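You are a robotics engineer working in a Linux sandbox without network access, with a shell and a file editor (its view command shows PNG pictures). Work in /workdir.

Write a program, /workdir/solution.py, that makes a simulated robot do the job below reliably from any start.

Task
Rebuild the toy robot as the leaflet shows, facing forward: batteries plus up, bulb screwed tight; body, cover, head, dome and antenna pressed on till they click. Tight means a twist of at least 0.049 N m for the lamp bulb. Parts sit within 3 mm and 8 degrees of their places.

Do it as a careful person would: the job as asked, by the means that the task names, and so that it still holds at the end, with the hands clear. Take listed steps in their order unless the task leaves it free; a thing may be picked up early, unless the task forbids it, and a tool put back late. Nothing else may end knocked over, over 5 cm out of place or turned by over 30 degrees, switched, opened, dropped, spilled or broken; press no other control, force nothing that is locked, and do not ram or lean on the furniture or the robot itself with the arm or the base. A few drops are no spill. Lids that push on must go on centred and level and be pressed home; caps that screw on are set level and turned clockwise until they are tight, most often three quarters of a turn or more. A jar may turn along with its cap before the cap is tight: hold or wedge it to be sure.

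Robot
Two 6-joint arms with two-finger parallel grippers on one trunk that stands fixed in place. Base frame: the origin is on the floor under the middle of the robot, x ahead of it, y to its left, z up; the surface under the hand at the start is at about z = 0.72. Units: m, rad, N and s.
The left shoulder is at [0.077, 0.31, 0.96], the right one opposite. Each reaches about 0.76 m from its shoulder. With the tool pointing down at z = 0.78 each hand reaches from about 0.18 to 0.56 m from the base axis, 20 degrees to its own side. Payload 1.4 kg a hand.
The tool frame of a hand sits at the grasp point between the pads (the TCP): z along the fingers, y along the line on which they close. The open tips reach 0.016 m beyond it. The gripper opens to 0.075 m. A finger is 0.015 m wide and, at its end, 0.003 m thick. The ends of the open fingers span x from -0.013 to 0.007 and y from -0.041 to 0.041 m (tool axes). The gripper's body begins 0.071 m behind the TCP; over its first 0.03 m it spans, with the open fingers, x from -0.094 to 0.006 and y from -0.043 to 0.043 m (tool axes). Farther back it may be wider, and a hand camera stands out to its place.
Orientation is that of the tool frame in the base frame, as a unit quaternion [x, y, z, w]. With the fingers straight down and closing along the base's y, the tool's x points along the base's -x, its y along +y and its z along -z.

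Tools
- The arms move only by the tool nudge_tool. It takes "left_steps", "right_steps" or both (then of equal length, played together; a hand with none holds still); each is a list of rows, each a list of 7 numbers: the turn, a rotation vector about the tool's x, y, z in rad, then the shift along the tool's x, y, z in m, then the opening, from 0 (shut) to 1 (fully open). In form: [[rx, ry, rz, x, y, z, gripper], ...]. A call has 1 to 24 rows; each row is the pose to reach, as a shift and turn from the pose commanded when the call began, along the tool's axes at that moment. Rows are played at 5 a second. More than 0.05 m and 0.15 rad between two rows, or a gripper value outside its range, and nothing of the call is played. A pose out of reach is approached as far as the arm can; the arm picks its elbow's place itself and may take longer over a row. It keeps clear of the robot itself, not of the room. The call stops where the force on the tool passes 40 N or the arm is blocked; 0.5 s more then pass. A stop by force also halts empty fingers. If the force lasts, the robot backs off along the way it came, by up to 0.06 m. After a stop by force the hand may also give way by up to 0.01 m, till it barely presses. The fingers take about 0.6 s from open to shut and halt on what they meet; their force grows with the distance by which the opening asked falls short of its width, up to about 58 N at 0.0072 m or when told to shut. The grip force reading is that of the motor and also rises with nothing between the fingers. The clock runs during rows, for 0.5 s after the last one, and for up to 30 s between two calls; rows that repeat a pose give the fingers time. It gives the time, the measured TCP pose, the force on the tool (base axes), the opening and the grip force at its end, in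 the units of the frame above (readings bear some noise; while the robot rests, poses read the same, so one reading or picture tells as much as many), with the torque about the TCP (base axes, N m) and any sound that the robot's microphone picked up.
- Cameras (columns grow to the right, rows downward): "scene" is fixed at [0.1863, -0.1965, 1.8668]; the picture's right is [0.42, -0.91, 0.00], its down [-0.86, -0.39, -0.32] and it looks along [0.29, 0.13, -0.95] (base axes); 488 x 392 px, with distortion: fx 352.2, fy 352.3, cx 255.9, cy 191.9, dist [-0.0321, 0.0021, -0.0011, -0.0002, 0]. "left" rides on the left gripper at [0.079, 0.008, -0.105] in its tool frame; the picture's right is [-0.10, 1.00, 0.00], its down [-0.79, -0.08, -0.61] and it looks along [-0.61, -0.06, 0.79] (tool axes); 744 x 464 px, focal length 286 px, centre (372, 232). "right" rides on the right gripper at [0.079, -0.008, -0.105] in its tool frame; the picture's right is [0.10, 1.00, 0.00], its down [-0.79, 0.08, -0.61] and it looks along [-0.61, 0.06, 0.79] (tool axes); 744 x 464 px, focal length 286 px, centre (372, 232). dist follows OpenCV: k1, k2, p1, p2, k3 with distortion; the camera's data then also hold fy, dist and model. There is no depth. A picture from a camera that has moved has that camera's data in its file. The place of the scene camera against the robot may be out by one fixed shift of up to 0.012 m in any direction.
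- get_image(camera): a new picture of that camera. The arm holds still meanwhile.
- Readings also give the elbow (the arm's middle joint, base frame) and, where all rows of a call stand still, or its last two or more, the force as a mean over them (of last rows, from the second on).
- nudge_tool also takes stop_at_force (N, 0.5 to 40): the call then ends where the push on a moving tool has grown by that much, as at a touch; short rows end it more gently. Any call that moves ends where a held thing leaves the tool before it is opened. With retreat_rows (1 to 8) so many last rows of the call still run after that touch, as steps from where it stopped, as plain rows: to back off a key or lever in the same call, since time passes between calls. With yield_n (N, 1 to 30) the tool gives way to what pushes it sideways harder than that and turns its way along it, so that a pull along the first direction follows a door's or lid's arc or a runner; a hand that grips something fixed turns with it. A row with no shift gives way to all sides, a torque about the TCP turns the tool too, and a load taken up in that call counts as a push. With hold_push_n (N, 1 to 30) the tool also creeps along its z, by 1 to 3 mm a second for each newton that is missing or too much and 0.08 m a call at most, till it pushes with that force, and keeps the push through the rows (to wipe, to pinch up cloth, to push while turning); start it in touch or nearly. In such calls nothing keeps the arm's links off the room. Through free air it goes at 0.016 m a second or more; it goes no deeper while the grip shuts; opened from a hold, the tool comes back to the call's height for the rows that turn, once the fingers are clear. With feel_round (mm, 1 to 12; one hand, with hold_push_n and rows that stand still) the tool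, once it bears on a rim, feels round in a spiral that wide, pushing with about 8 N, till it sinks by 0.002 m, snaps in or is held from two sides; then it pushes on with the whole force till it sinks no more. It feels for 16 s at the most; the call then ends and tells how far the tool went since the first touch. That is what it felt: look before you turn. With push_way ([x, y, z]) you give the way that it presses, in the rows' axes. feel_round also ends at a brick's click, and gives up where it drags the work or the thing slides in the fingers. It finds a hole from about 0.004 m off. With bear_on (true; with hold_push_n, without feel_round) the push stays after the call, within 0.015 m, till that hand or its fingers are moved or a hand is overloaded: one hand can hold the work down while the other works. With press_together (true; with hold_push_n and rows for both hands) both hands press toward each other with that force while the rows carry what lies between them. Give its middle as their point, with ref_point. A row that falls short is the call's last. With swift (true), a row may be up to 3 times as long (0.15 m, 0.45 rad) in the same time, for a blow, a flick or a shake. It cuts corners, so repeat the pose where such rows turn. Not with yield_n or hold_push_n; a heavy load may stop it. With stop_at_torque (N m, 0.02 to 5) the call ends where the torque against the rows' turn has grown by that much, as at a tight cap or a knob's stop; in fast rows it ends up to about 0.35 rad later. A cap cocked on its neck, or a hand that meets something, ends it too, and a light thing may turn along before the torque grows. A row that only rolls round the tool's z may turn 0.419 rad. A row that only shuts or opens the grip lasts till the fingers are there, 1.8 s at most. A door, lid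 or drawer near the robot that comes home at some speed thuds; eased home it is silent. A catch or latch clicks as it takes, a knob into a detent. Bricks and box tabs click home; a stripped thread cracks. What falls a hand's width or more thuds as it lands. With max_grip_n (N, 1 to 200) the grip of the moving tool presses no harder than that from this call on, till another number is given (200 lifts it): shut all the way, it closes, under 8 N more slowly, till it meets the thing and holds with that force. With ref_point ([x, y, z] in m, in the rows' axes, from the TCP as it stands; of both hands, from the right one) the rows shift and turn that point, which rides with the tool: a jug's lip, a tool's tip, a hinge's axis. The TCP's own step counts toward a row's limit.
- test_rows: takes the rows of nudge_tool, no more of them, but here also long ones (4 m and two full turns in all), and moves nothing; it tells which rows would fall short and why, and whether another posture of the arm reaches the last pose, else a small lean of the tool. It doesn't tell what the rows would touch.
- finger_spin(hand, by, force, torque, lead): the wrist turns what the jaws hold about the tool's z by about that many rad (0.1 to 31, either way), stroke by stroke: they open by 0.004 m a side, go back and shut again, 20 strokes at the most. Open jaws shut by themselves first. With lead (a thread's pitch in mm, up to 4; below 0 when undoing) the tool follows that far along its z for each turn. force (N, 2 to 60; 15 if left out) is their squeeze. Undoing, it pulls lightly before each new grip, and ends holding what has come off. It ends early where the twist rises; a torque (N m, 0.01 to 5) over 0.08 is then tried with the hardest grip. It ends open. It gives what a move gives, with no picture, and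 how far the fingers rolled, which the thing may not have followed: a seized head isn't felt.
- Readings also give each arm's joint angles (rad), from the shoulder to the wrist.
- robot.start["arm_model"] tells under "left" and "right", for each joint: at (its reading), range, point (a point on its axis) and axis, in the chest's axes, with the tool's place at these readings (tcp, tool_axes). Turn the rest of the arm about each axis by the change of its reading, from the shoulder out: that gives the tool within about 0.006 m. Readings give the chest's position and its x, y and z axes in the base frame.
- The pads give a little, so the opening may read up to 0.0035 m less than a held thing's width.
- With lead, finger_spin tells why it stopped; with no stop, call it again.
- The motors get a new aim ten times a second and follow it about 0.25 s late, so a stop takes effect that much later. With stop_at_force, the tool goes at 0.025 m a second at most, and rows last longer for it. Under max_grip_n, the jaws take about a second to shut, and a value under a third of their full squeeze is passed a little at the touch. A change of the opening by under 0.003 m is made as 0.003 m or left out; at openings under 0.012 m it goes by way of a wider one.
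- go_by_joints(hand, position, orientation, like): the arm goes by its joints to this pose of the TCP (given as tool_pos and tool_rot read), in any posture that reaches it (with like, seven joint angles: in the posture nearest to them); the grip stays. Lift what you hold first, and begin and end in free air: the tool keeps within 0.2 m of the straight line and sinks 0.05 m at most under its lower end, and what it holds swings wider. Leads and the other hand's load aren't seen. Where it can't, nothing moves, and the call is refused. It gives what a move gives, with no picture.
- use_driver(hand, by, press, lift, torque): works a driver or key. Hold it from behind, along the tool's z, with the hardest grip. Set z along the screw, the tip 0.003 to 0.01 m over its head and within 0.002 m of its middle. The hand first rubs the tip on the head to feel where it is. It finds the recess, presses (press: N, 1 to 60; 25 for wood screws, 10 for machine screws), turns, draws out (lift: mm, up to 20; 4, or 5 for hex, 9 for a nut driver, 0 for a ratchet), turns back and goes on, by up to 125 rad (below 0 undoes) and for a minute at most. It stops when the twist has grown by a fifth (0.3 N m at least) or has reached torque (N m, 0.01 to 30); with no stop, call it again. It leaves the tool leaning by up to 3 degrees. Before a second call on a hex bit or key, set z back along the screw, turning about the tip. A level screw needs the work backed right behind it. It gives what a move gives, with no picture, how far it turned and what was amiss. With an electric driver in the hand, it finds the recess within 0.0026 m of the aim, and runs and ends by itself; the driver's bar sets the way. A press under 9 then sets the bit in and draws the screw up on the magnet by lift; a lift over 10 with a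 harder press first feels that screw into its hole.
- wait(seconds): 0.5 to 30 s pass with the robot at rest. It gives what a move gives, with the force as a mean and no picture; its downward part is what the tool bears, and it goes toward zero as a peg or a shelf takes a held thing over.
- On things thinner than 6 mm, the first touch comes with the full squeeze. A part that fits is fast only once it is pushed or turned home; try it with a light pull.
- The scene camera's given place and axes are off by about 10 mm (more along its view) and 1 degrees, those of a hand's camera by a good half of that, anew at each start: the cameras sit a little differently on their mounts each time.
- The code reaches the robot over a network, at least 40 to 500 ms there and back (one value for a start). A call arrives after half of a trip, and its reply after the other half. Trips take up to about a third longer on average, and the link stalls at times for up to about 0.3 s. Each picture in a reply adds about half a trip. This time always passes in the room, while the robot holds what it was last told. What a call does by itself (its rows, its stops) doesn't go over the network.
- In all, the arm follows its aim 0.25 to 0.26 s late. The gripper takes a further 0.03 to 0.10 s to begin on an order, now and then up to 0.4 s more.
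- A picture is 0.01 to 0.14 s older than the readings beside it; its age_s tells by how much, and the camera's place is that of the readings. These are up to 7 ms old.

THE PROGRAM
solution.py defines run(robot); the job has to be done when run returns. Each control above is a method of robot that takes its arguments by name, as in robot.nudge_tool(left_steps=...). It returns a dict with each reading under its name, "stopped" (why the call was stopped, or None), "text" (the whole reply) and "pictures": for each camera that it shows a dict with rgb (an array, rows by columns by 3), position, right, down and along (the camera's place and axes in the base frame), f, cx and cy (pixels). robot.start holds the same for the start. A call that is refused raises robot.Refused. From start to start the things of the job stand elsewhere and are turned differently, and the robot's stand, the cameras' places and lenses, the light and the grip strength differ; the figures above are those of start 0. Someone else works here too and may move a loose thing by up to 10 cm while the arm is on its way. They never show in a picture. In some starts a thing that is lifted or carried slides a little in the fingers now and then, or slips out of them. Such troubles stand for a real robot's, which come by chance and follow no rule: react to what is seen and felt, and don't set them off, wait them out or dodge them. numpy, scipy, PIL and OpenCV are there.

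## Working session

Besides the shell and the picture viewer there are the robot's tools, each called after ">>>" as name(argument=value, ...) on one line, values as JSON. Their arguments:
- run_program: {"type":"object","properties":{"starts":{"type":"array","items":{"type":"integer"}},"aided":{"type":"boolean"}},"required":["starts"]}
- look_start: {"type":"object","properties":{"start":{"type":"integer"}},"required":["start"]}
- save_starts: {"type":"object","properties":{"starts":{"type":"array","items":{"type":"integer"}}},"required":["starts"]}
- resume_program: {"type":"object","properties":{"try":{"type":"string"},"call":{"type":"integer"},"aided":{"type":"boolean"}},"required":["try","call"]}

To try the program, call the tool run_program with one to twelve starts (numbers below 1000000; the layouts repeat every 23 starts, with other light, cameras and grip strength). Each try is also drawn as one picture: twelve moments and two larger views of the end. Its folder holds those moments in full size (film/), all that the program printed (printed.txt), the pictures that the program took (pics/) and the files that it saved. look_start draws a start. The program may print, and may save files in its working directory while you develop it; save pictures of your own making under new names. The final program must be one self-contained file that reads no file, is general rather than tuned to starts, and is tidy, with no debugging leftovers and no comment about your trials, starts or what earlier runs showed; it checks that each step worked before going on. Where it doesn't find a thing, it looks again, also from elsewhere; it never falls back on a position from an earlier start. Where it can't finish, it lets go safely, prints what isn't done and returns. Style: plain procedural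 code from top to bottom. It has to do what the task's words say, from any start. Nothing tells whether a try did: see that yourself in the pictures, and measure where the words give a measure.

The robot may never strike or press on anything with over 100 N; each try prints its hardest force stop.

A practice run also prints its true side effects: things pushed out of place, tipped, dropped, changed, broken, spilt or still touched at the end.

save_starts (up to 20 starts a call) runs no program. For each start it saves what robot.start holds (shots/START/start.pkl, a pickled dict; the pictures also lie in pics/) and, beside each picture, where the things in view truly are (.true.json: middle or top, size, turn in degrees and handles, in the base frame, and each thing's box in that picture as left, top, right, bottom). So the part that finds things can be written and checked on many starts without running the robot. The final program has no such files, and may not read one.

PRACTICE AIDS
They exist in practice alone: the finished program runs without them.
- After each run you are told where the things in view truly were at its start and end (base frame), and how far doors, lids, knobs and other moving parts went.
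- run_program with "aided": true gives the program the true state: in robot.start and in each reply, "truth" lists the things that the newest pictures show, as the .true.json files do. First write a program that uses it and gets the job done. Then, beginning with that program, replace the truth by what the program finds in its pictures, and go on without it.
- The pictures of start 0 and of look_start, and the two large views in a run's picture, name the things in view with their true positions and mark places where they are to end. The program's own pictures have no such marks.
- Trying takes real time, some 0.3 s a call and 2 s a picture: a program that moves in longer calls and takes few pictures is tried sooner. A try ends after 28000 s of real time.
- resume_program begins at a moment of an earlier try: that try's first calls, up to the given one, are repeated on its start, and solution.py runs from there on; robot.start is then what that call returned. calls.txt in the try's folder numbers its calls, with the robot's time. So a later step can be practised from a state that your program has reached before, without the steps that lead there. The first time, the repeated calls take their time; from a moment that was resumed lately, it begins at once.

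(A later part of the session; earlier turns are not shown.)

```bash
cd /workdir; mkdir -p dev; cat > tmp/k.py <<'E'
import pickle, numpy as np
from scipy.spatial.transform import Rotation as Rot
np.set_printoptions(precision=4,suppress=True,linewidth=170)
for s in (0,1,5,9):
  d=pickle.load(open(f'shots/{s}/start.pkl','rb'))
  for h in ('left','right'):
    m=d['arm_model'][h]
    P=np.array(m['point']);A=np.array(m['axis']);tcp=np.array(m['tcp']);R=np.array(m['tool_axes']).T
    ref=[0,0,0,np.pi/2,np.pi/2,np.pi/2,0]
    for j in (6,5,4,3,1,0):
        r=Rot.from_rotvec(A[j]/np.linalg.norm(A[j])*(ref[j]-m['at'][j])).as_matrix()
        c=P[j].copy()
        P[j+1:]=(P[j+1:]-c)@r.T+c;A[j+1:]=A[j+1:]@r.T;tcp=r@(tcp-c)+c;R=r@R
    print(s,h,P[[0,1,3,4,5,6]].ravel(),tcp)
    if s==0: print(A,R)
    p=d['pictures'][h];Rt=Rot.from_quat(d[h+'_tool_rot']).as_matrix()
    print('   cam',Rt.T@(p['position']-d[h+'_tool_pos']),(Rt.T@np.array([p['right'],p['down'],p['along']]).T).T.ravel())
E
python3 tmp/k.py
```

```text
0 left [ 0.06    0.3    -0.0409  0.08    0.2999  0.      0.08    0.3     0.264   0.325   0.3     0.324   0.3645  0.3     0.25    0.325   0.3     0.2147] [0.2809 0.3    0.0837]
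[[ 0.      0.     -1.    ]
 [-0.      1.      0.    ]
 [ 0.      0.      0.    ]
 [-0.      1.     -0.    ]
 [-0.      1.      0.    ]
 [ 1.      0.0001  0.    ]
 [-0.      0.      1.    ]] [[-1.      0.      0.    ]
 [-0.      1.     -0.    ]
 [-0.0001 -0.0001 -1.    ]]
   cam [ 0.0786  0.0086 -0.1051] [-0.099   0.9951  0.0019 -0.7875 -0.0771 -0.6116 -0.6084 -0.0621  0.7912]
0 right [ 0.06   -0.3    -0.0409  0.08   -0.3     0.      0.08   -0.3     0.264   0.3251 -0.2999  0.324   0.3645 -0.3     0.25    0.325  -0.3     0.2147] [ 0.2809 -0.3     0.0837]
[[ 0.      0.      1.    ]
 [-0.      1.      0.    ]
 [ 0.      0.      0.    ]
 [-0.      1.      0.    ]
 [-0.      1.      0.    ]
 [-1.     -0.      0.0002]
 [-0.0001  0.     -1.    ]] [[-1.     -0.0001 -0.0001]
 [-0.0001  1.      0.    ]
 [ 0.0002  0.     -1.    ]]
   cam [ 0.0784 -0.0083 -0.1057] [ 0.0964  0.9954 -0.0001 -0.7872  0.0761 -0.6119 -0.6092  0.059   0.7909]
1 left [ 0.06    0.3    -0.0409  0.08    0.3     0.      0.08    0.2999  0.264   0.325   0.3     0.324   0.3645  0.3     0.25    0.325   0.3     0.2148] [0.281  0.3    0.0837]
   cam [ 0.08    0.0073 -0.1052] [-0.0972  0.9953 -0.0015 -0.7871 -0.0778 -0.6119 -0.6092 -0.0584  0.7908]
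1 right [ 0.06   -0.3    -0.0409  0.08   -0.2999 -0.      0.08   -0.3     0.264   0.325  -0.3     0.324   0.3645 -0.3001  0.25    0.325  -0.3     0.2147] [ 0.281  -0.3     0.0837]
   cam [ 0.0798 -0.0068 -0.1056] [ 0.0956  0.9954 -0.0012 -0.7872  0.0748 -0.6122 -0.6092  0.0595  0.7908]
5 left [ 0.06    0.3    -0.0409  0.08    0.3    -0.      0.0801  0.3     0.264   0.325   0.2999  0.3239  0.3645  0.3     0.2499  0.325   0.3     0.2146] [0.281  0.3    0.0837]
   cam [ 0.0803  0.0076 -0.1048] [-0.0976  0.9952  0.0008 -0.7879 -0.0768 -0.6112 -0.6081 -0.0602  0.7915]
5 right [ 0.06   -0.3    -0.0409  0.08   -0.3     0.      0.08   -0.3     0.264   0.325  -0.3     0.324   0.3646 -0.3     0.25    0.325  -0.3     0.2147] [ 0.281  -0.3     0.0837]
   cam [ 0.0799 -0.0069 -0.1059] [ 0.0971  0.9953 -0.0003 -0.7866  0.0765 -0.6128 -0.6099  0.0598  0.7903]
9 left [ 0.06    0.3    -0.0409  0.08    0.3     0.      0.08    0.3     0.264   0.325   0.3     0.324   0.3644  0.3     0.25    0.325   0.3     0.2147] [0.281  0.3    0.0837]
   cam [ 0.0797  0.0085 -0.1053] [-0.0975  0.9952  0.0001 -0.7879 -0.0771 -0.611  -0.6081 -0.0597  0.7917]
9 right [ 0.06   -0.3    -0.0409  0.08   -0.3     0.      0.08   -0.3     0.264   0.325  -0.3     0.324   0.3645 -0.3     0.2501  0.325  -0.3     0.2147] [ 0.2811 -0.3001  0.0837]
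   cam [ 0.0787 -0.0074 -0.1057] [ 0.0982  0.9952 -0.0018 -0.7877  0.0767 -0.6112 -0.6081  0.0614  0.7915]
```

```bash
cd /workdir; cat > dev/kin.py <<'E'
import numpy as np
from scipy.spatial.transform import Rotation as Rot

SIDE = {'left': 1.0, 'right': -1.0}
Q_LOW = np.array([-2.4, -1.536, 0.035, -1.536, -1.536, -2.059])
Q_HIGH = np.array([2.4, 2.059, 3.054, 1.536, 1.536, 2.059])
UPPER, FORE, FORE_BEND, WRIST = 0.264, np.hypot(0.245, 0.06), np.arctan2(0.06, 0.245), 0.074
TCP_OFF = np.array([0.044, 0.0, 0.1663])
DOWN = np.diag([-1.0, 1.0, -1.0])


def rot(v):
    return Rot.from_rotvec(v).as_matrix()


def rx(a):
    c, s = np.cos(a), np.sin(a)
    return np.array([[1, 0, 0], [0, c, -s], [0, s, c]])


def ry(a):
    c, s = np.cos(a), np.sin(a)
    return np.array([[c, 0, s], [0, 1, 0], [-s, 0, c]])


def rz(a):
    c, s = np.cos(a), np.sin(a)
    return np.array([[c, -s, 0], [s, c, 0], [0, 0, 1]])


def pose(R=None, p=(0, 0, 0)):
    T = np.eye(4)
    if R is not None:
        T[:3, :3] = R
    T[:3, 3] = p
    return T


def inv(T):
    return pose(T[:3, :3].T, -T[:3, :3].T @ T[:3, 3])


def apply(T, P):
    return np.asarray(P) @ T[:3, :3].T + T[:3, 3]


def rotvec(R):
    return Rot.from_matrix(R[:3, :3]).as_rotvec()


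def angle(R):
    return float(np.arccos(np.clip((np.trace(R[:3, :3]) - 1) / 2, -1, 1)))


def unit(v):
    v = np.asarray(v, float)
    return v / (np.linalg.norm(v) + 1e-12)


def joints_of(hand, reading):
    a = reading[hand + '_joint angles']
    s = -SIDE[hand]
    return np.array([s * a[0], a[1], a[3], a[4], s * (a[5] - np.pi / 2), s * a[6]])


def chain(hand, q):
    R1 = rz(q[0])
    shoulder = np.array([0.06, 0.3 * SIDE[hand], 0.96]) + R1 @ [0.02, 0, 0]
    elbow = shoulder + R1 @ ry(q[1]) @ [0, 0, UPPER]
    wrist = elbow + R1 @ ry(q[1] + q[2] - np.pi / 2) @ [0.245, 0, 0.06]
    R4 = R1 @ ry(q[1] + q[2] + q[3] - np.pi)
    centre = wrist + R4 @ [0, 0, -WRIST]
    R = R4 @ rx(-q[4]) @ rz(-q[5]) @ DOWN
    return np.array([shoulder, elbow, wrist, centre]), pose(R, centre + R @ TCP_OFF)


def fk(hand, q):
    return chain(hand, q)[1]


def ik(hand, T):
    """Joint angles for tool poses (..., 4, 4) and how far (rad) they keep from the ends; below 0: out of reach."""
    R = T[..., :3, :3]
    c = T[..., :3, 3] - R @ TCP_OFF - [0.06, 0.3 * SIDE[hand], 0.96]
    q1 = np.arctan2(c[..., 1], c[..., 0])
    co, si = np.cos(q1), np.sin(q1)
    z, y = R[..., :, 2], R[..., :, 1]
    zr, zs = z[..., 0] * co + z[..., 1] * si, z[..., 1] * co - z[..., 0] * si
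    yr, ys = y[..., 0] * co + y[..., 1] * si, y[..., 1] * co - y[..., 0] * si
    q5 = -np.arcsin(np.clip(zs, -1, 1))
    pitch = np.arctan2(-zr, -z[..., 2])
    cp, sp = np.cos(pitch), np.sin(pitch)
    q6 = np.arctan2(yr * cp - y[..., 2] * sp, ys * np.cos(q5) - (yr * sp + y[..., 2] * cp) * np.sin(q5))
    r = np.hypot(c[..., 0], c[..., 1]) - 0.02 + WRIST * sp
    h = c[..., 2] + WRIST * cp
    d = np.hypot(r, h)
    cb = (d * d - UPPER ** 2 - FORE ** 2) / (2 * UPPER * FORE)
    bend = np.arccos(np.clip(cb, -1, 1))
    q2 = np.arctan2(r, h) - np.arctan2(FORE * np.sin(bend), UPPER + FORE * np.cos(bend))
    q3 = bend + FORE_BEND
    q = np.stack([q1, q2, q3, pitch + np.pi - q2 - q3, q5, q6], -1)
    room = np.minimum(q - Q_LOW, Q_HIGH - q).min(-1)
    return q, np.minimum(room, np.where(cb < 1, bend - 0.25, -0.25 - 5 * (cb - 1)))
E
cat > tmp/k.py <<'E'
import sys; sys.path.insert(0,'dev')
from kin import *
import pickle
np.set_printoptions(precision=4,suppress=True,linewidth=170)
for s in (0,1,9):
  d=pickle.load(open(f'shots/{s}/start.pkl','rb'))
  for h in ('left','right'):
    q=joints_of(h,d);T=fk(h,q)
    print(T[:3,3]-d[h+'_tool_pos'],rotvec(T[:3,:3].T@Rot.from_quat(d[h+'_tool_rot']).as_matrix()),ik(h,T)[0]-q)
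rng=np.random.default_rng(0)
e=0
for i in range(2000):
    q=rng.uniform([-1,-.5,.6,-1.5,-1.5,-2],[1,1.5,2.5,1.5,1.5,2]);qq,m=ik('left',fk('left',q))
    e+=abs(qq-q).max()>1e-6
print(e)
# reach: max radial distance from j1 axis for tool down/leaning
for lean in (0,15,30,45,60,90):
  print('lean outward',lean)
  for z in (0.73,0.76,0.8,0.85,0.9,0.94,0.98,1.02):
    out=[]
    for roll in (0,90):
        ok=[r for r in np.arange(0.1,0.8,0.005) if ik('right',pose(ry(-np.radians(lean))@rz(np.radians(roll))@DOWN,[0.06+r,-0.3,z]))[1]>0.03]
        out.append((round(min(ok),3),round(max(ok),3)) if ok else None)
    print('  ',z,[tuple(map(float,o)) if o else None for o in out],end='')
  print()
E
python3 tmp/k.py
```

```text
[ 0.0001 -0.0002 -0.0001] [-0.0007 -0.0015  0.001 ] [-0. -0.  0.  0. -0. -0.]
[-0.      0.0001 -0.0004] [ 0.0025 -0.0007 -0.001 ] [-0. -0.  0.  0.  0. -0.]
[ 0.0002 -0.      0.0002] [0.0002 0.0012 0.0019] [ 0.  0. -0.  0.  0.  0.]
[0.0002 0.0001 0.0004] [ 0.0013  0.0017 -0.001 ] [-0.  0. -0.  0.  0.  0.]
[-0.0001  0.0004  0.0002] [-0.     -0.0005  0.0011] [ 0. -0. -0.  0.  0. -0.]
[ 0.0001 -0.0001 -0.0001] [ 0.0012 -0.     -0.    ] [ 0. -0.  0.  0.  0. -0.]
81
lean outward 0
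   0.73 [(0.1, 0.485), (0.105, 0.525)]   0.76 [(0.1, 0.485), (0.1, 0.525)]   0.8 [(0.1, 0.48), (0.1, 0.52)]   0.85 [(0.1, 0.47), (0.1, 0.51)]   0.9 [(0.1, 0.45), (0.1, 0.49)]   0.94 [(0.1, 0.42), (0.1, 0.46)]   0.98 [(0.1, 0.375), (0.11, 0.415)]   1.02 [(0.165, 0.285), (0.205, 0.325)]
lean outward 15
   0.73 [(0.135, 0.55), (0.17, 0.59)]   0.76 [(0.125, 0.545), (0.16, 0.59)]   0.8 [(0.1, 0.54), (0.13, 0.585)]   0.85 [(0.1, 0.53), (0.1, 0.575)]   0.9 [(0.1, 0.515), (0.1, 0.56)]   0.94 [(0.1, 0.495), (0.1, 0.545)]   0.98 [(0.1, 0.475), (0.1, 0.52)]   1.02 [(0.1, 0.44), (0.125, 0.495)]
lean outward 30
   0.73 [(0.195, 0.61), (0.225, 0.645)]   0.76 [(0.19, 0.61), (0.225, 0.645)]   0.8 [(0.165, 0.605), (0.21, 0.645)]   0.85 [(0.1, 0.595), (0.1, 0.64)]   0.9 [(0.1, 0.58), (0.1, 0.625)]   0.94 [(0.1, 0.565), (0.1, 0.61)]   0.98 [(0.1, 0.545), (0.105, 0.595)]   1.02 [(0.1, 0.52), (0.115, 0.57)]
lean outward 45
   0.73 [(0.25, 0.665), (0.27, 0.695)]   0.76 [(0.255, 0.665), (0.275, 0.695)]   0.8 [(0.245, 0.665), (0.275, 0.695)]   0.85 [(0.14, 0.66), (0.1, 0.695)]   0.9 [(0.12, 0.65), (0.1, 0.685)]   0.94 [(0.1, 0.635), (0.115, 0.675)]   0.98 [(0.1, 0.615), (0.125, 0.66)]   1.02 [(0.1, 0.595), (0.13, 0.64)]
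lean outward 60
   0.73 [(0.35, 0.71), (0.1, 0.725)]   0.76 [(0.32, 0.715), (0.1, 0.73)]   0.8 [(0.3, 0.715), (0.1, 0.735)]   0.85 [(0.29, 0.715), (0.1, 0.735)]   0.9 [(0.185, 0.705), (0.1, 0.73)]   0.94 [(0.165, 0.695), (0.14, 0.725)]   0.98 [(0.14, 0.685), (0.145, 0.715)]   1.02 [(0.125, 0.665), (0.15, 0.7)]
lean outward 90
   0.73 [(0.595, 0.735), (0.125, 0.715)]   0.76 [(0.59, 0.745), (0.125, 0.725)]   0.8 [(0.57, 0.755), (0.125, 0.74)]   0.85 [(0.535, 0.765), (0.125, 0.755)]   0.9 [(0.475, 0.77), (0.125, 0.765)]   0.94 [(0.35, 0.77), (0.125, 0.765)]   0.98 [(0.33, 0.765), (0.375, 0.765)]   1.02 [(0.235, 0.76), (0.325, 0.765)]
```

```bash
cd /workdir; cat > dev/ex.py <<'E'
"""exploration helpers"""
import sys, pickle, time
sys.path.insert(0,'/workdir/dev')
from kin import *
np.set_printoptions(precision=4,suppress=True,linewidth=170)
S={}
CAM={'left':pose(np.array([[-0.0975,0.9952,0],[-0.7879,-0.0771,-0.611],[-0.6081,-0.0597,0.7917]]).T,[0.0797,0.008,-0.1053]),
     'right':pose(np.array([[0.0975,0.9952,0],[-0.7879,0.0771,-0.611],[-0.6081,0.0597,0.7917]]).T,[0.0797,-0.008,-0.1053])}
def meas(h,r=None):
    r=r or S['r']
    return pose(Rot.from_quat(r[h+'_tool_rot']).as_matrix(),r[h+'_tool_pos'])
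def begin(robot):
    S.update(robot=robot,r=robot.start,cmd={h:meas(h,robot.start) for h in SIDE},grip={h:1.0 for h in SIDE},log=[],shots=[])
def send(h,poses,grips=None,**kw):
    C=S['cmd'][h];rows=[]
    for i,T in enumerate(poses):
        D=inv(C)@T
        rows.append([*map(float,rotvec(D)),*map(float,D[:3,3]),float(S['grip'][h] if grips is None else grips[i])])
    r=S['robot'].nudge_tool(**{h+'_steps':rows},**kw)
    S['r']=r;S['cmd'][h]=poses[-1];S['grip'][h]=rows[-1][6]
    S['log'].append(dict(h=h,cmd=poses[-1],r={k:v for k,v in r.items() if k!='pictures'},kw=kw))
    if r['stopped']: print('STOPPED',r['stopped'])
    return r
def path(h,T,step=0.04,turn=0.12,joint=True):
    C=S['cmd'][h]
    q0,_=ik(h,C);q1,m=ik(h,T)
    assert m>0,m
    n=1
    while True:
        if joint: P=[C]+[fk(h,q0+(q1-q0)*i/n) for i in range(1,n)]+[T]
        else: P=[pose(C[:3,:3]@rot(rotvec(inv(C)@T)*i/n),C[:3,3]+(T[:3,3]-C[:3,3])*i/n) for i in range(n+1)]
        if all(np.linalg.norm(a[:3,3]-b[:3,3])<step and angle(inv(a)@b)<turn for a,b in zip(P,P[1:])): return P[1:]
        n+=1
def move(h,T,joint=True,step=0.04,turn=0.12,**kw):
    P=path(h,T,step,turn,joint)
    for i in range(0,len(P),24): r=send(h,P[i:i+24],**kw)
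    return r
def grip(h,g,**kw): return send(h,[S['cmd'][h]],[g],**kw)
def shot(cam,tag=''):
    r=S['robot'].get_image(camera=cam)
    S['shots'].append(dict(cam=cam,tag=tag,pic=r['pictures'][cam],r={k:v for k,v in S['r'].items() if k!='pictures'},truth=r.get('truth')))
    return r
def save():
    pickle.dump(dict(log=S['log'],shots=S['shots']),open('data.pkl','wb'))
def err(h):
    M=meas(h);C=S['cmd'][h]
    return np.round((M[:3,3]-C[:3,3])*1000,1),np.round((joints_of(h,S['r'])-ik(h,C)[0])*1000)
def lean(az,tilt,roll=0):
    """tool z leans by tilt (deg) toward azimuth az (deg); roll about own z"""
    return rz(np.radians(az))@ry(-np.radians(tilt))@rz(-np.radians(az))@rz(np.radians(roll))@DOWN
E
cat > solution.py <<'E'
import sys; sys.path.insert(0,'/workdir/dev')
from ex import *
def view(h,point,R,dist=0.14,up=0.25,tag='',zmin=0.80):
    d=CAM[h][:3,:3]@unit([0,-up,1])
    while True:
        p=np.array(point)-R@(CAM[h][:3,3]+d*dist)
        if p[2]>zmin: break
        dist+=0.005
    T=pose(R,p)
    if ik(h,T)[1]<0.02: print('no reach',tag); return
    U=S['cmd'][h].copy();U[2,3]=max(U[2,3],0.87)
    if ik(h,U)[1]>0: move(h,U)
    U=T.copy();U[2,3]=max(U[2,3],0.87)
    if ik(h,U)[1]>0: move(h,U)
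    move(h,T); S['robot'].wait(seconds=0.5); print(tag,len(S['shots']),dist,*err(h)); shot(h,tag)
def run(robot):
    begin(robot)
    h='right'
    # leaflet
    move(h,pose(lean(0,20),[0.5,-0.45,0.95]))
    for y in (-0.34,-0.45,-0.56):
        for z in (0.92,0.82):
            move(h,pose(lean(0,35),[0.62+(z-0.82)*0.5,y,z])); shot(h,'leaflet')
    for tag,p,zm in (('head',[0.502,-0.448,0.752],0.8),('ant',[0.503,-0.514,0.726],0.76),('bulb',[0.437,-0.355,0.742],0.77),('arm',[0.57,-0.37,0.779],0.83),('cover',[0.502,-0.3,0.751],0.79),('dome',[0.356,-0.238,0.739],0.77),('base',[0.49,-0.121,0.767],0.83)):
        for roll in (-70,0,70):
            view(h,p,lean(0,0 if p[0]<0.52 else 15,roll),tag=tag,zmin=zm)
    move(h,pose(lean(0,0),[0.3,-0.4,0.93]))
    h='left'
    for tag,p,zm in (('leg',[0.506,0.233,0.735],0.79),('leg2',[0.604,0.186,0.761],0.8),('batt',[0.45,0.151,0.748],0.79),('body',[0.517,0.033,0.762],0.81),('panel',[0.457,0.029,0.754],0.81)):
        for roll in (-100,-30,60):
            view(h,p,lean(-20,5 if p[0]<0.51 else 20,roll),tag=tag,zmin=zm)
    save()
E
```

```text
(no output)
```

>>> run_program(starts=[9], aided=true)

```text
start 9: the program crashed; ended at 2 s after 1 calls; force stops 0; side effects: none; picture: runs/005_start9/film.png
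truly, at the start (base frame, m): track base middle [0.49, -0.121, 0.767], turned -60.0 degrees; robot leg middle [0.604, 0.186, 0.761], turned -65.0 degrees; robot leg middle [0.506, 0.233, 0.735], turned -173.0 degrees; battery middle [0.45, 0.151, 0.748], turned -87.0 degrees; battery middle [0.458, 0.224, 0.744], turned -60.0 degrees; dial panel middle [0.457, 0.029, 0.754], turned -87.0 degrees; robot arm middle [0.57, -0.265, 0.779], turned -90.0 degrees; robot arm middle [0.57, -0.37, 0.779], turned -90.0 degrees; robot body middle [0.517, 0.033, 0.762], turned -75.0 degrees; shoulder cover middle [0.502, -0.3, 0.751], turned -90.0 degrees; robot head middle [0.502, -0.448, 0.752], turned 109.0 degrees; lamp bulb middle [0.437, -0.355, 0.742], turned -90.0 degrees; lamp dome middle [0.356, -0.238, 0.739], turned -164.0 degrees; antenna middle [0.503, -0.514, 0.726], turned 71.0 degrees; red price sign middle [0.24, -0.85, 0.737], turned -90.0 degrees; foam block middle [0.519, 0.085, 0.728], turned -87.0 degrees
truly, at the end (base frame, m): track base middle [0.49, -0.121, 0.767], turned -60.0 degrees; robot leg middle [0.604, 0.186, 0.761], turned -65.0 degrees; robot leg middle [0.506, 0.233, 0.735], turned -173.0 degrees; battery middle [0.45, 0.151, 0.748], turned -87.0 degrees; battery middle [0.458, 0.224, 0.744], turned -60.0 degrees; dial panel middle [0.457, 0.029, 0.754], turned -87.0 degrees; robot arm middle [0.57, -0.265, 0.779], turned -90.0 degrees; robot arm middle [0.57, -0.37, 0.779], turned -90.0 degrees; robot body middle [0.517, 0.033, 0.762], turned -75.0 degrees; shoulder cover middle [0.502, -0.3, 0.751], turned -90.0 degrees; robot head middle [0.502, -0.448, 0.752], turned 109.0 degrees; lamp bulb middle [0.437, -0.355, 0.742], turned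 -90.0 degrees; lamp dome middle [0.356, -0.238, 0.739], turned -164.0 degrees; antenna middle [0.503, -0.514, 0.726], turned 71.0 degrees; foam block middle [0.505, -0.33, 0.762], turned -90.0 degrees; toy robot leaflet middle [0.774, -0.512, 0.853], turned -87.0 degrees
Traceback (most recent call last):
  File "solution.py", line 23, in run
    move(h,pose(lean(0,35),[0.62+(z-0.82)*0.5,y,z])); shot(h,'leaflet')
    ~~~~^^^^^^^^^^^^^^^^^^^^^^^^^^^^^^^^^^^^^^^^^^^^
  File "/workdir/dev/ex.py", line 35, in move
    P=path(h,T,step,turn,joint)
  File "/workdir/dev/ex.py", line 27, in path
    assert m>0,m
           ^^^
AssertionError: -0.4944681543515381
```

```bash
cd /workdir; python3 - <<'E'
s=open('solution.py').read()
s=s.replace("""        for z in (0.92,0.82):
            move(h,pose(lean(0,35),[0.62+(z-0.82)*0.5,y,z])); shot(h,'leaflet')""","""        for x,z,t in ((0.70,0.93,65),(0.64,0.85,48)):
            T=pose(lean(-15,t),[x,y-0.03,z])
            if ik(h,T)[1]>0: move(h,T); shot(h,'leaflet')
            else: print('no',y,z)
    move(h,pose(lean(0,20),[0.5,-0.45,0.92]))""")
s=s.replace("(-0.34,-0.45,-0.56)","(-0.38,-0.47,-0.56)")
open('solution.py','w').write(s)
import sys; sys.path.insert(0,'/workdir/dev')
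from ex import *
for y in (-0.38,-0.47,-0.56):
    for x,z,t in ((0.70,0.93,65),(0.64,0.85,48)):print(ik('right',pose(lean(-15,t),[x,y-0.03,z])))
E
```

```text
(array([-0.1249,  0.8048,  1.2985, -0.0926,  0.124 , -0.2037]), np.float64(0.8083357935512758))
(array([-0.1503,  0.8055,  1.4146,  0.0868,  0.0828, -0.187 ]), np.float64(0.9244772854062764))
(array([-0.2919,  0.8868,  1.1511, -0.0306, -0.0272, -0.2745]), np.float64(0.6609508139924433))
(array([-0.323 ,  0.8891,  1.261 ,  0.1547, -0.0455, -0.3028]), np.float64(0.7707850965071459))
(array([-0.4437,  1.0681,  0.8091,  0.1364, -0.1647, -0.3394]), np.float64(0.3188881750591195))
(array([-0.478 ,  1.0618,  0.9311,  0.3227, -0.1601, -0.4077]), np.float64(0.4409206507612903))
```

>>> run_program(starts=[9], aided=true)

```text
start 9: the program ran to its end; ended at 243 s after 179 calls; force stops 0; side effects: none; picture: runs/006_start9/film.png
truly, at the start (base frame, m): track base middle [0.49, -0.121, 0.767], turned -60.0 degrees; robot leg middle [0.604, 0.186, 0.761], turned -65.0 degrees; robot leg middle [0.506, 0.233, 0.735], turned -173.0 degrees; battery middle [0.45, 0.151, 0.748], turned -87.0 degrees; battery middle [0.458, 0.224, 0.744], turned -60.0 degrees; dial panel middle [0.457, 0.029, 0.754], turned -87.0 degrees; robot arm middle [0.57, -0.265, 0.779], turned -90.0 degrees; robot arm middle [0.57, -0.37, 0.779], turned -90.0 degrees; robot body middle [0.517, 0.033, 0.762], turned -75.0 degrees; shoulder cover middle [0.502, -0.3, 0.751], turned -90.0 degrees; robot head middle [0.502, -0.448, 0.752], turned 109.0 degrees; lamp bulb middle [0.437, -0.355, 0.742], turned -90.0 degrees; lamp dome middle [0.356, -0.238, 0.739], turned -164.0 degrees; antenna middle [0.503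, -0.514, 0.726], turned 71.0 degrees; red price sign middle [0.24, -0.85, 0.737], turned -90.0 degrees; foam block middle [0.519, 0.085, 0.728], turned -87.0 degrees
truly, at the end (base frame, m): track base middle [0.547, -0.132, 0.767], turned -57.0 degrees; robot leg middle [0.604, 0.186, 0.761], turned -65.0 degrees; robot leg middle [0.506, 0.233, 0.735], turned -173.0 degrees; battery middle [0.45, 0.151, 0.748], turned -87.0 degrees; dial panel middle [0.457, 0.029, 0.754], turned -87.0 degrees; robot arm middle [0.57, -0.266, 0.779], turned -89.0 degrees; robot arm middle [0.57, -0.37, 0.779], turned -90.0 degrees; robot body middle [0.517, 0.032, 0.762], turned -75.0 degrees; shoulder cover middle [0.503, -0.3, 0.751], turned -90.0 degrees; robot head middle [0.502, -0.448, 0.752], turned 108.0 degrees; lamp bulb middle [0.437, -0.355, 0.742], turned -90.0 degrees; lamp dome middle [0.356, -0.238, 0.739], turned -164.0 degrees; antenna middle [0.503, -0.514, 0.726], turned 71.0 degrees; foam block middle [0.519, 0.085, 0.728], turned -87.0 degrees; foam block middle [0.505, -0.33, 0.762], turned -90.0 degrees; blue t-shirt middle [0.513, -0.721, 0.752], its own corners (two of the hem, then the upper outer ends) [[0.434, -0.725, 0.721], [0.506, -0.717, 0.721], [0.562, -0.819, 0.721], [0.458, -0.644, 0.721]], the middle of its top edge [0.597, -0.743, 0.725], 21% lying open
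0.  13.  -9.  31.]
head 8 0.17000000000000004 [-4.5  0.1 11. ] [ -4. -27.   3.  30.  -7.   8.]
no reach ant
no reach ant
ant 9 0.15500000000000003 [-5.   1.   7.9] [ -2. -17.   2.  30.  -5.  10.]
bulb 10 0.15000000000000002 [-4.3  0.7  7.3] [ -3. -14.  -4.  36.  -9. -10.]
bulb 11 0.15000000000000002 [-3.8  1.8  8.8] [ -1. -22.   4.  28.  -7.  11.]
bulb 12 0.15000000000000002 [-4.5  0.5  4.6] [ -2. -11.  -4.  28.  -7.  13.]
arm 13 0.17500000000000004 [-2.3  0.8  9.7] [  4. -10. -27.  46.  10. -11.]
arm 14 0.17000000000000004 [-1.3  0.1  9.5] [ -6.  -7. -21.  34. -12.  13.]
arm 15 0.17500000000000004 [-4.1 -0.3  8.3] [ -5. -15. -10.  38. -10.  10.]
cover 16 0.16000000000000003 [-6.3  4.7  6.9] [  6. -12.  -5.  38.  -7.  -8.]
cover 17 0.16000000000000003 [-9.1 -0.9  9.4] [ -5. -32.  28.  26.  -7.  11.]
cover 18 0.16000000000000003 [-3.2 -1.7  7.7] [ -6.  -8. -19.  43.  -7.  12.]
dome 19 0.15000000000000002 [-4.9  2.3  4. ] [  4.  -6.  -7.  36.  -7. -12.]
dome 20 0.15000000000000002 [-2.1 -1.6  7.4] [ -8. -14. -11.  37.  -7.   6.]
dome 21 0.15000000000000002 [-5.7 -2.4  4.4] [ -6. -12.  -2.  35.  -7.   8.]
base 22 0.18500000000000005 [-3.9  1.8  7.6] [  4. -10.  -8.  26.  -7. -13.]
base 23 0.18500000000000005 [2.1 1.3 7.4] [ -4. -31.  28. -20.  -7.  36.]
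base 24 0.18500000000000005 [-6.8 -4.9 -1.5] [ -6.  16. -21.  46.  -5.  15.]
leg 25 0.18000000000000005 [-4.1  3.1  5.6] [  2.  -5. -16.  45.  -8.  -8.]
leg 26 0.17500000000000004 [-2.3 -2.1 11.5] [-10. -18. -15.  38. -10.   5.]
leg 27 0.17500000000000004 [-1.9 -1.2  9.8] [ -7. -14. -18.  41. -11.   5.]
leg2 28 0.16000000000000003 [-4.1  3.2  4.1] [  5.  -3. -22.  53.   2.  -8.]
leg2 29 0.15500000000000003 [ 4.1 -1.  11.4] [ -4. -15.  -9.   4.  -7.  35.]
leg2 30 0.16000000000000003 [-3.8 -0.6 12.8] [ -4. -27.  -4.  37.  -9.  10.]
batt 31 0.16500000000000004 [-6.   1.9  4.6] [  2.  -8. -10.  46.  10. -11.]
batt 32 0.16000000000000003 [-1.7 -1.2 12.5] [ -4. -18. -21.  45.   0.   7.]
batt 33 0.16500000000000004 [-4.1  0.3  5.1] [ -6.  -3. -22.  49. -13.  10.]
body 34 0.17500000000000004 [-4.5  4.6  7.4] [  5. -25.   6.  32.  10.  -8.]
body 35 0.17000000000000004 [-6.1  1.3  8.9] [ -7. -23.   4.  33.  -7.  10.]
body 36 0.17000000000000004 [-2.7 -1.1  7. ] [ -7. -15.  -7.  26.  -9.   8.]
panel 37 0.18000000000000005 [0.3 4.  9.8] [  6.  -7. -25.  44.  -5. -11.]
panel 38 0.18000000000000005 [-2.8 -0.1 10.1] [ -6.  -2. -37.  50.  -6.   8.]
panel 39 0.18000000000000005 [-3.6  0.4 12.9] [ -6. -27.  -7.  34.  -8.  10.]
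```

```bash
cd /workdir; cat > dev/mont.py <<'E'
import sys,pickle,cv2,numpy as np
def mont(ims,cols,out='/workdir/tmp/m.png'):
    h=max(i.shape[0] for i in ims);w=max(i.shape[1] for i in ims)
    M=np.zeros((h*((len(ims)+cols-1)//cols),w*cols,3),np.uint8)
    for k,i in enumerate(ims): M[k//cols*h:k//cols*h+i.shape[0],k%cols*w:k%cols*w+i.shape[1]]=i
    cv2.imwrite(out,M[:,:,::-1])
def lab(im,t):
    im=np.ascontiguousarray(im);cv2.putText(im,str(t),(4,16),0,0.55,(0,0,0),3);cv2.putText(im,str(t),(4,16),0,0.55,(255,255,0),1);return im
E
python3 - <<'E'
import sys; sys.path.insert(0,'/workdir/dev')
from mont import *
D=pickle.load(open('runs/006_start9/data.pkl','rb'))['shots']
mont([lab(D[i]['pic']['rgb'][::-1,::-1],i) for i in range(6)],2)
E
```

```text
(no output)
```

View /workdir/tmp/m.png

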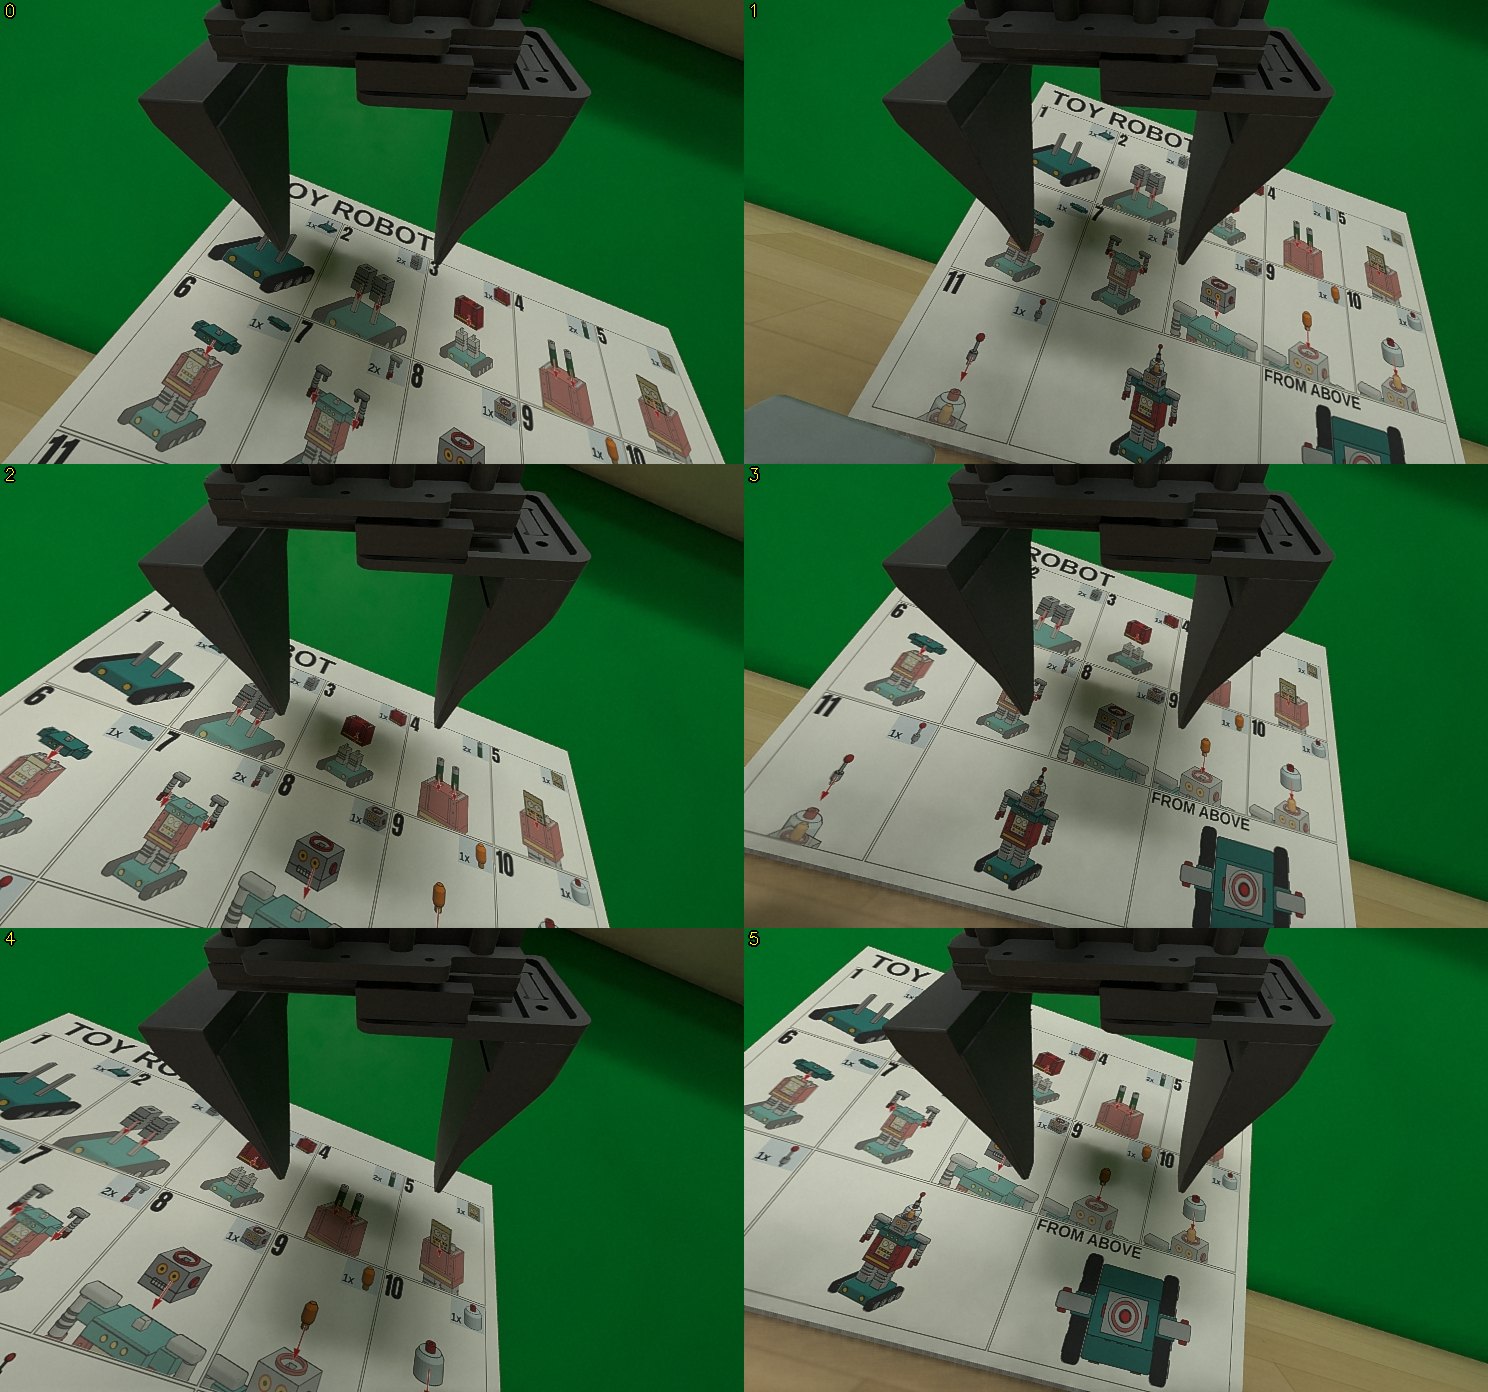

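```bash
cd /workdir; python3 - <<'E'
import sys; sys.path.insert(0,'/workdir/dev')
from mont import *
D=pickle.load(open('runs/006_start9/data.pkl','rb'))['shots']
def c(i,x,y,s=130,z=3): 
    im=D[i]['pic']['rgb'][::-1,::-1]; y=min(max(y,s//2),464-s//2);x=max(x,s//2)
    return cv2.resize(np.ascontiguousarray(im[y-s//2:y+s//2,x-s//2:x+s//2]),(390,390),interpolation=cv2.INTER_CUBIC)
mont([c(0,360,300,110),c(0,470,335,100),c(0,565,380,100),c(4,440,330,90),c(0,185,385,150),c(2,165,370,140),c(4,175,360,130),c(2,440,435,70),c(4,428,435,70),c(1,225,375,110),c(3,275,365,130),c(5,378,390,150)],4)
E
```

```text
(no output)
```

View /workdir/tmp/m.png

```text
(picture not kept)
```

```bash
cd /workdir; python3 - <<'E'
import sys; sys.path.insert(0,'/workdir/dev')
from mont import *
D=pickle.load(open('runs/006_start9/data.pkl','rb'))['shots']
def c(i,s=200):
    im=D[i]['pic']['rgb'][::-1,::-1][200:464,220:520]
    return lab(cv2.resize(np.ascontiguousarray(im),None,fx=1.3,fy=1.3,interpolation=cv2.INTER_CUBIC),'%d %s'%(i,D[i]['tag']))
mont([c(i) for i in range(6,25)],5,'tmp/a.png')
mont([c(i) for i in range(25,40)],5,'tmp/b.png')
E
```

```text
(no output)
```

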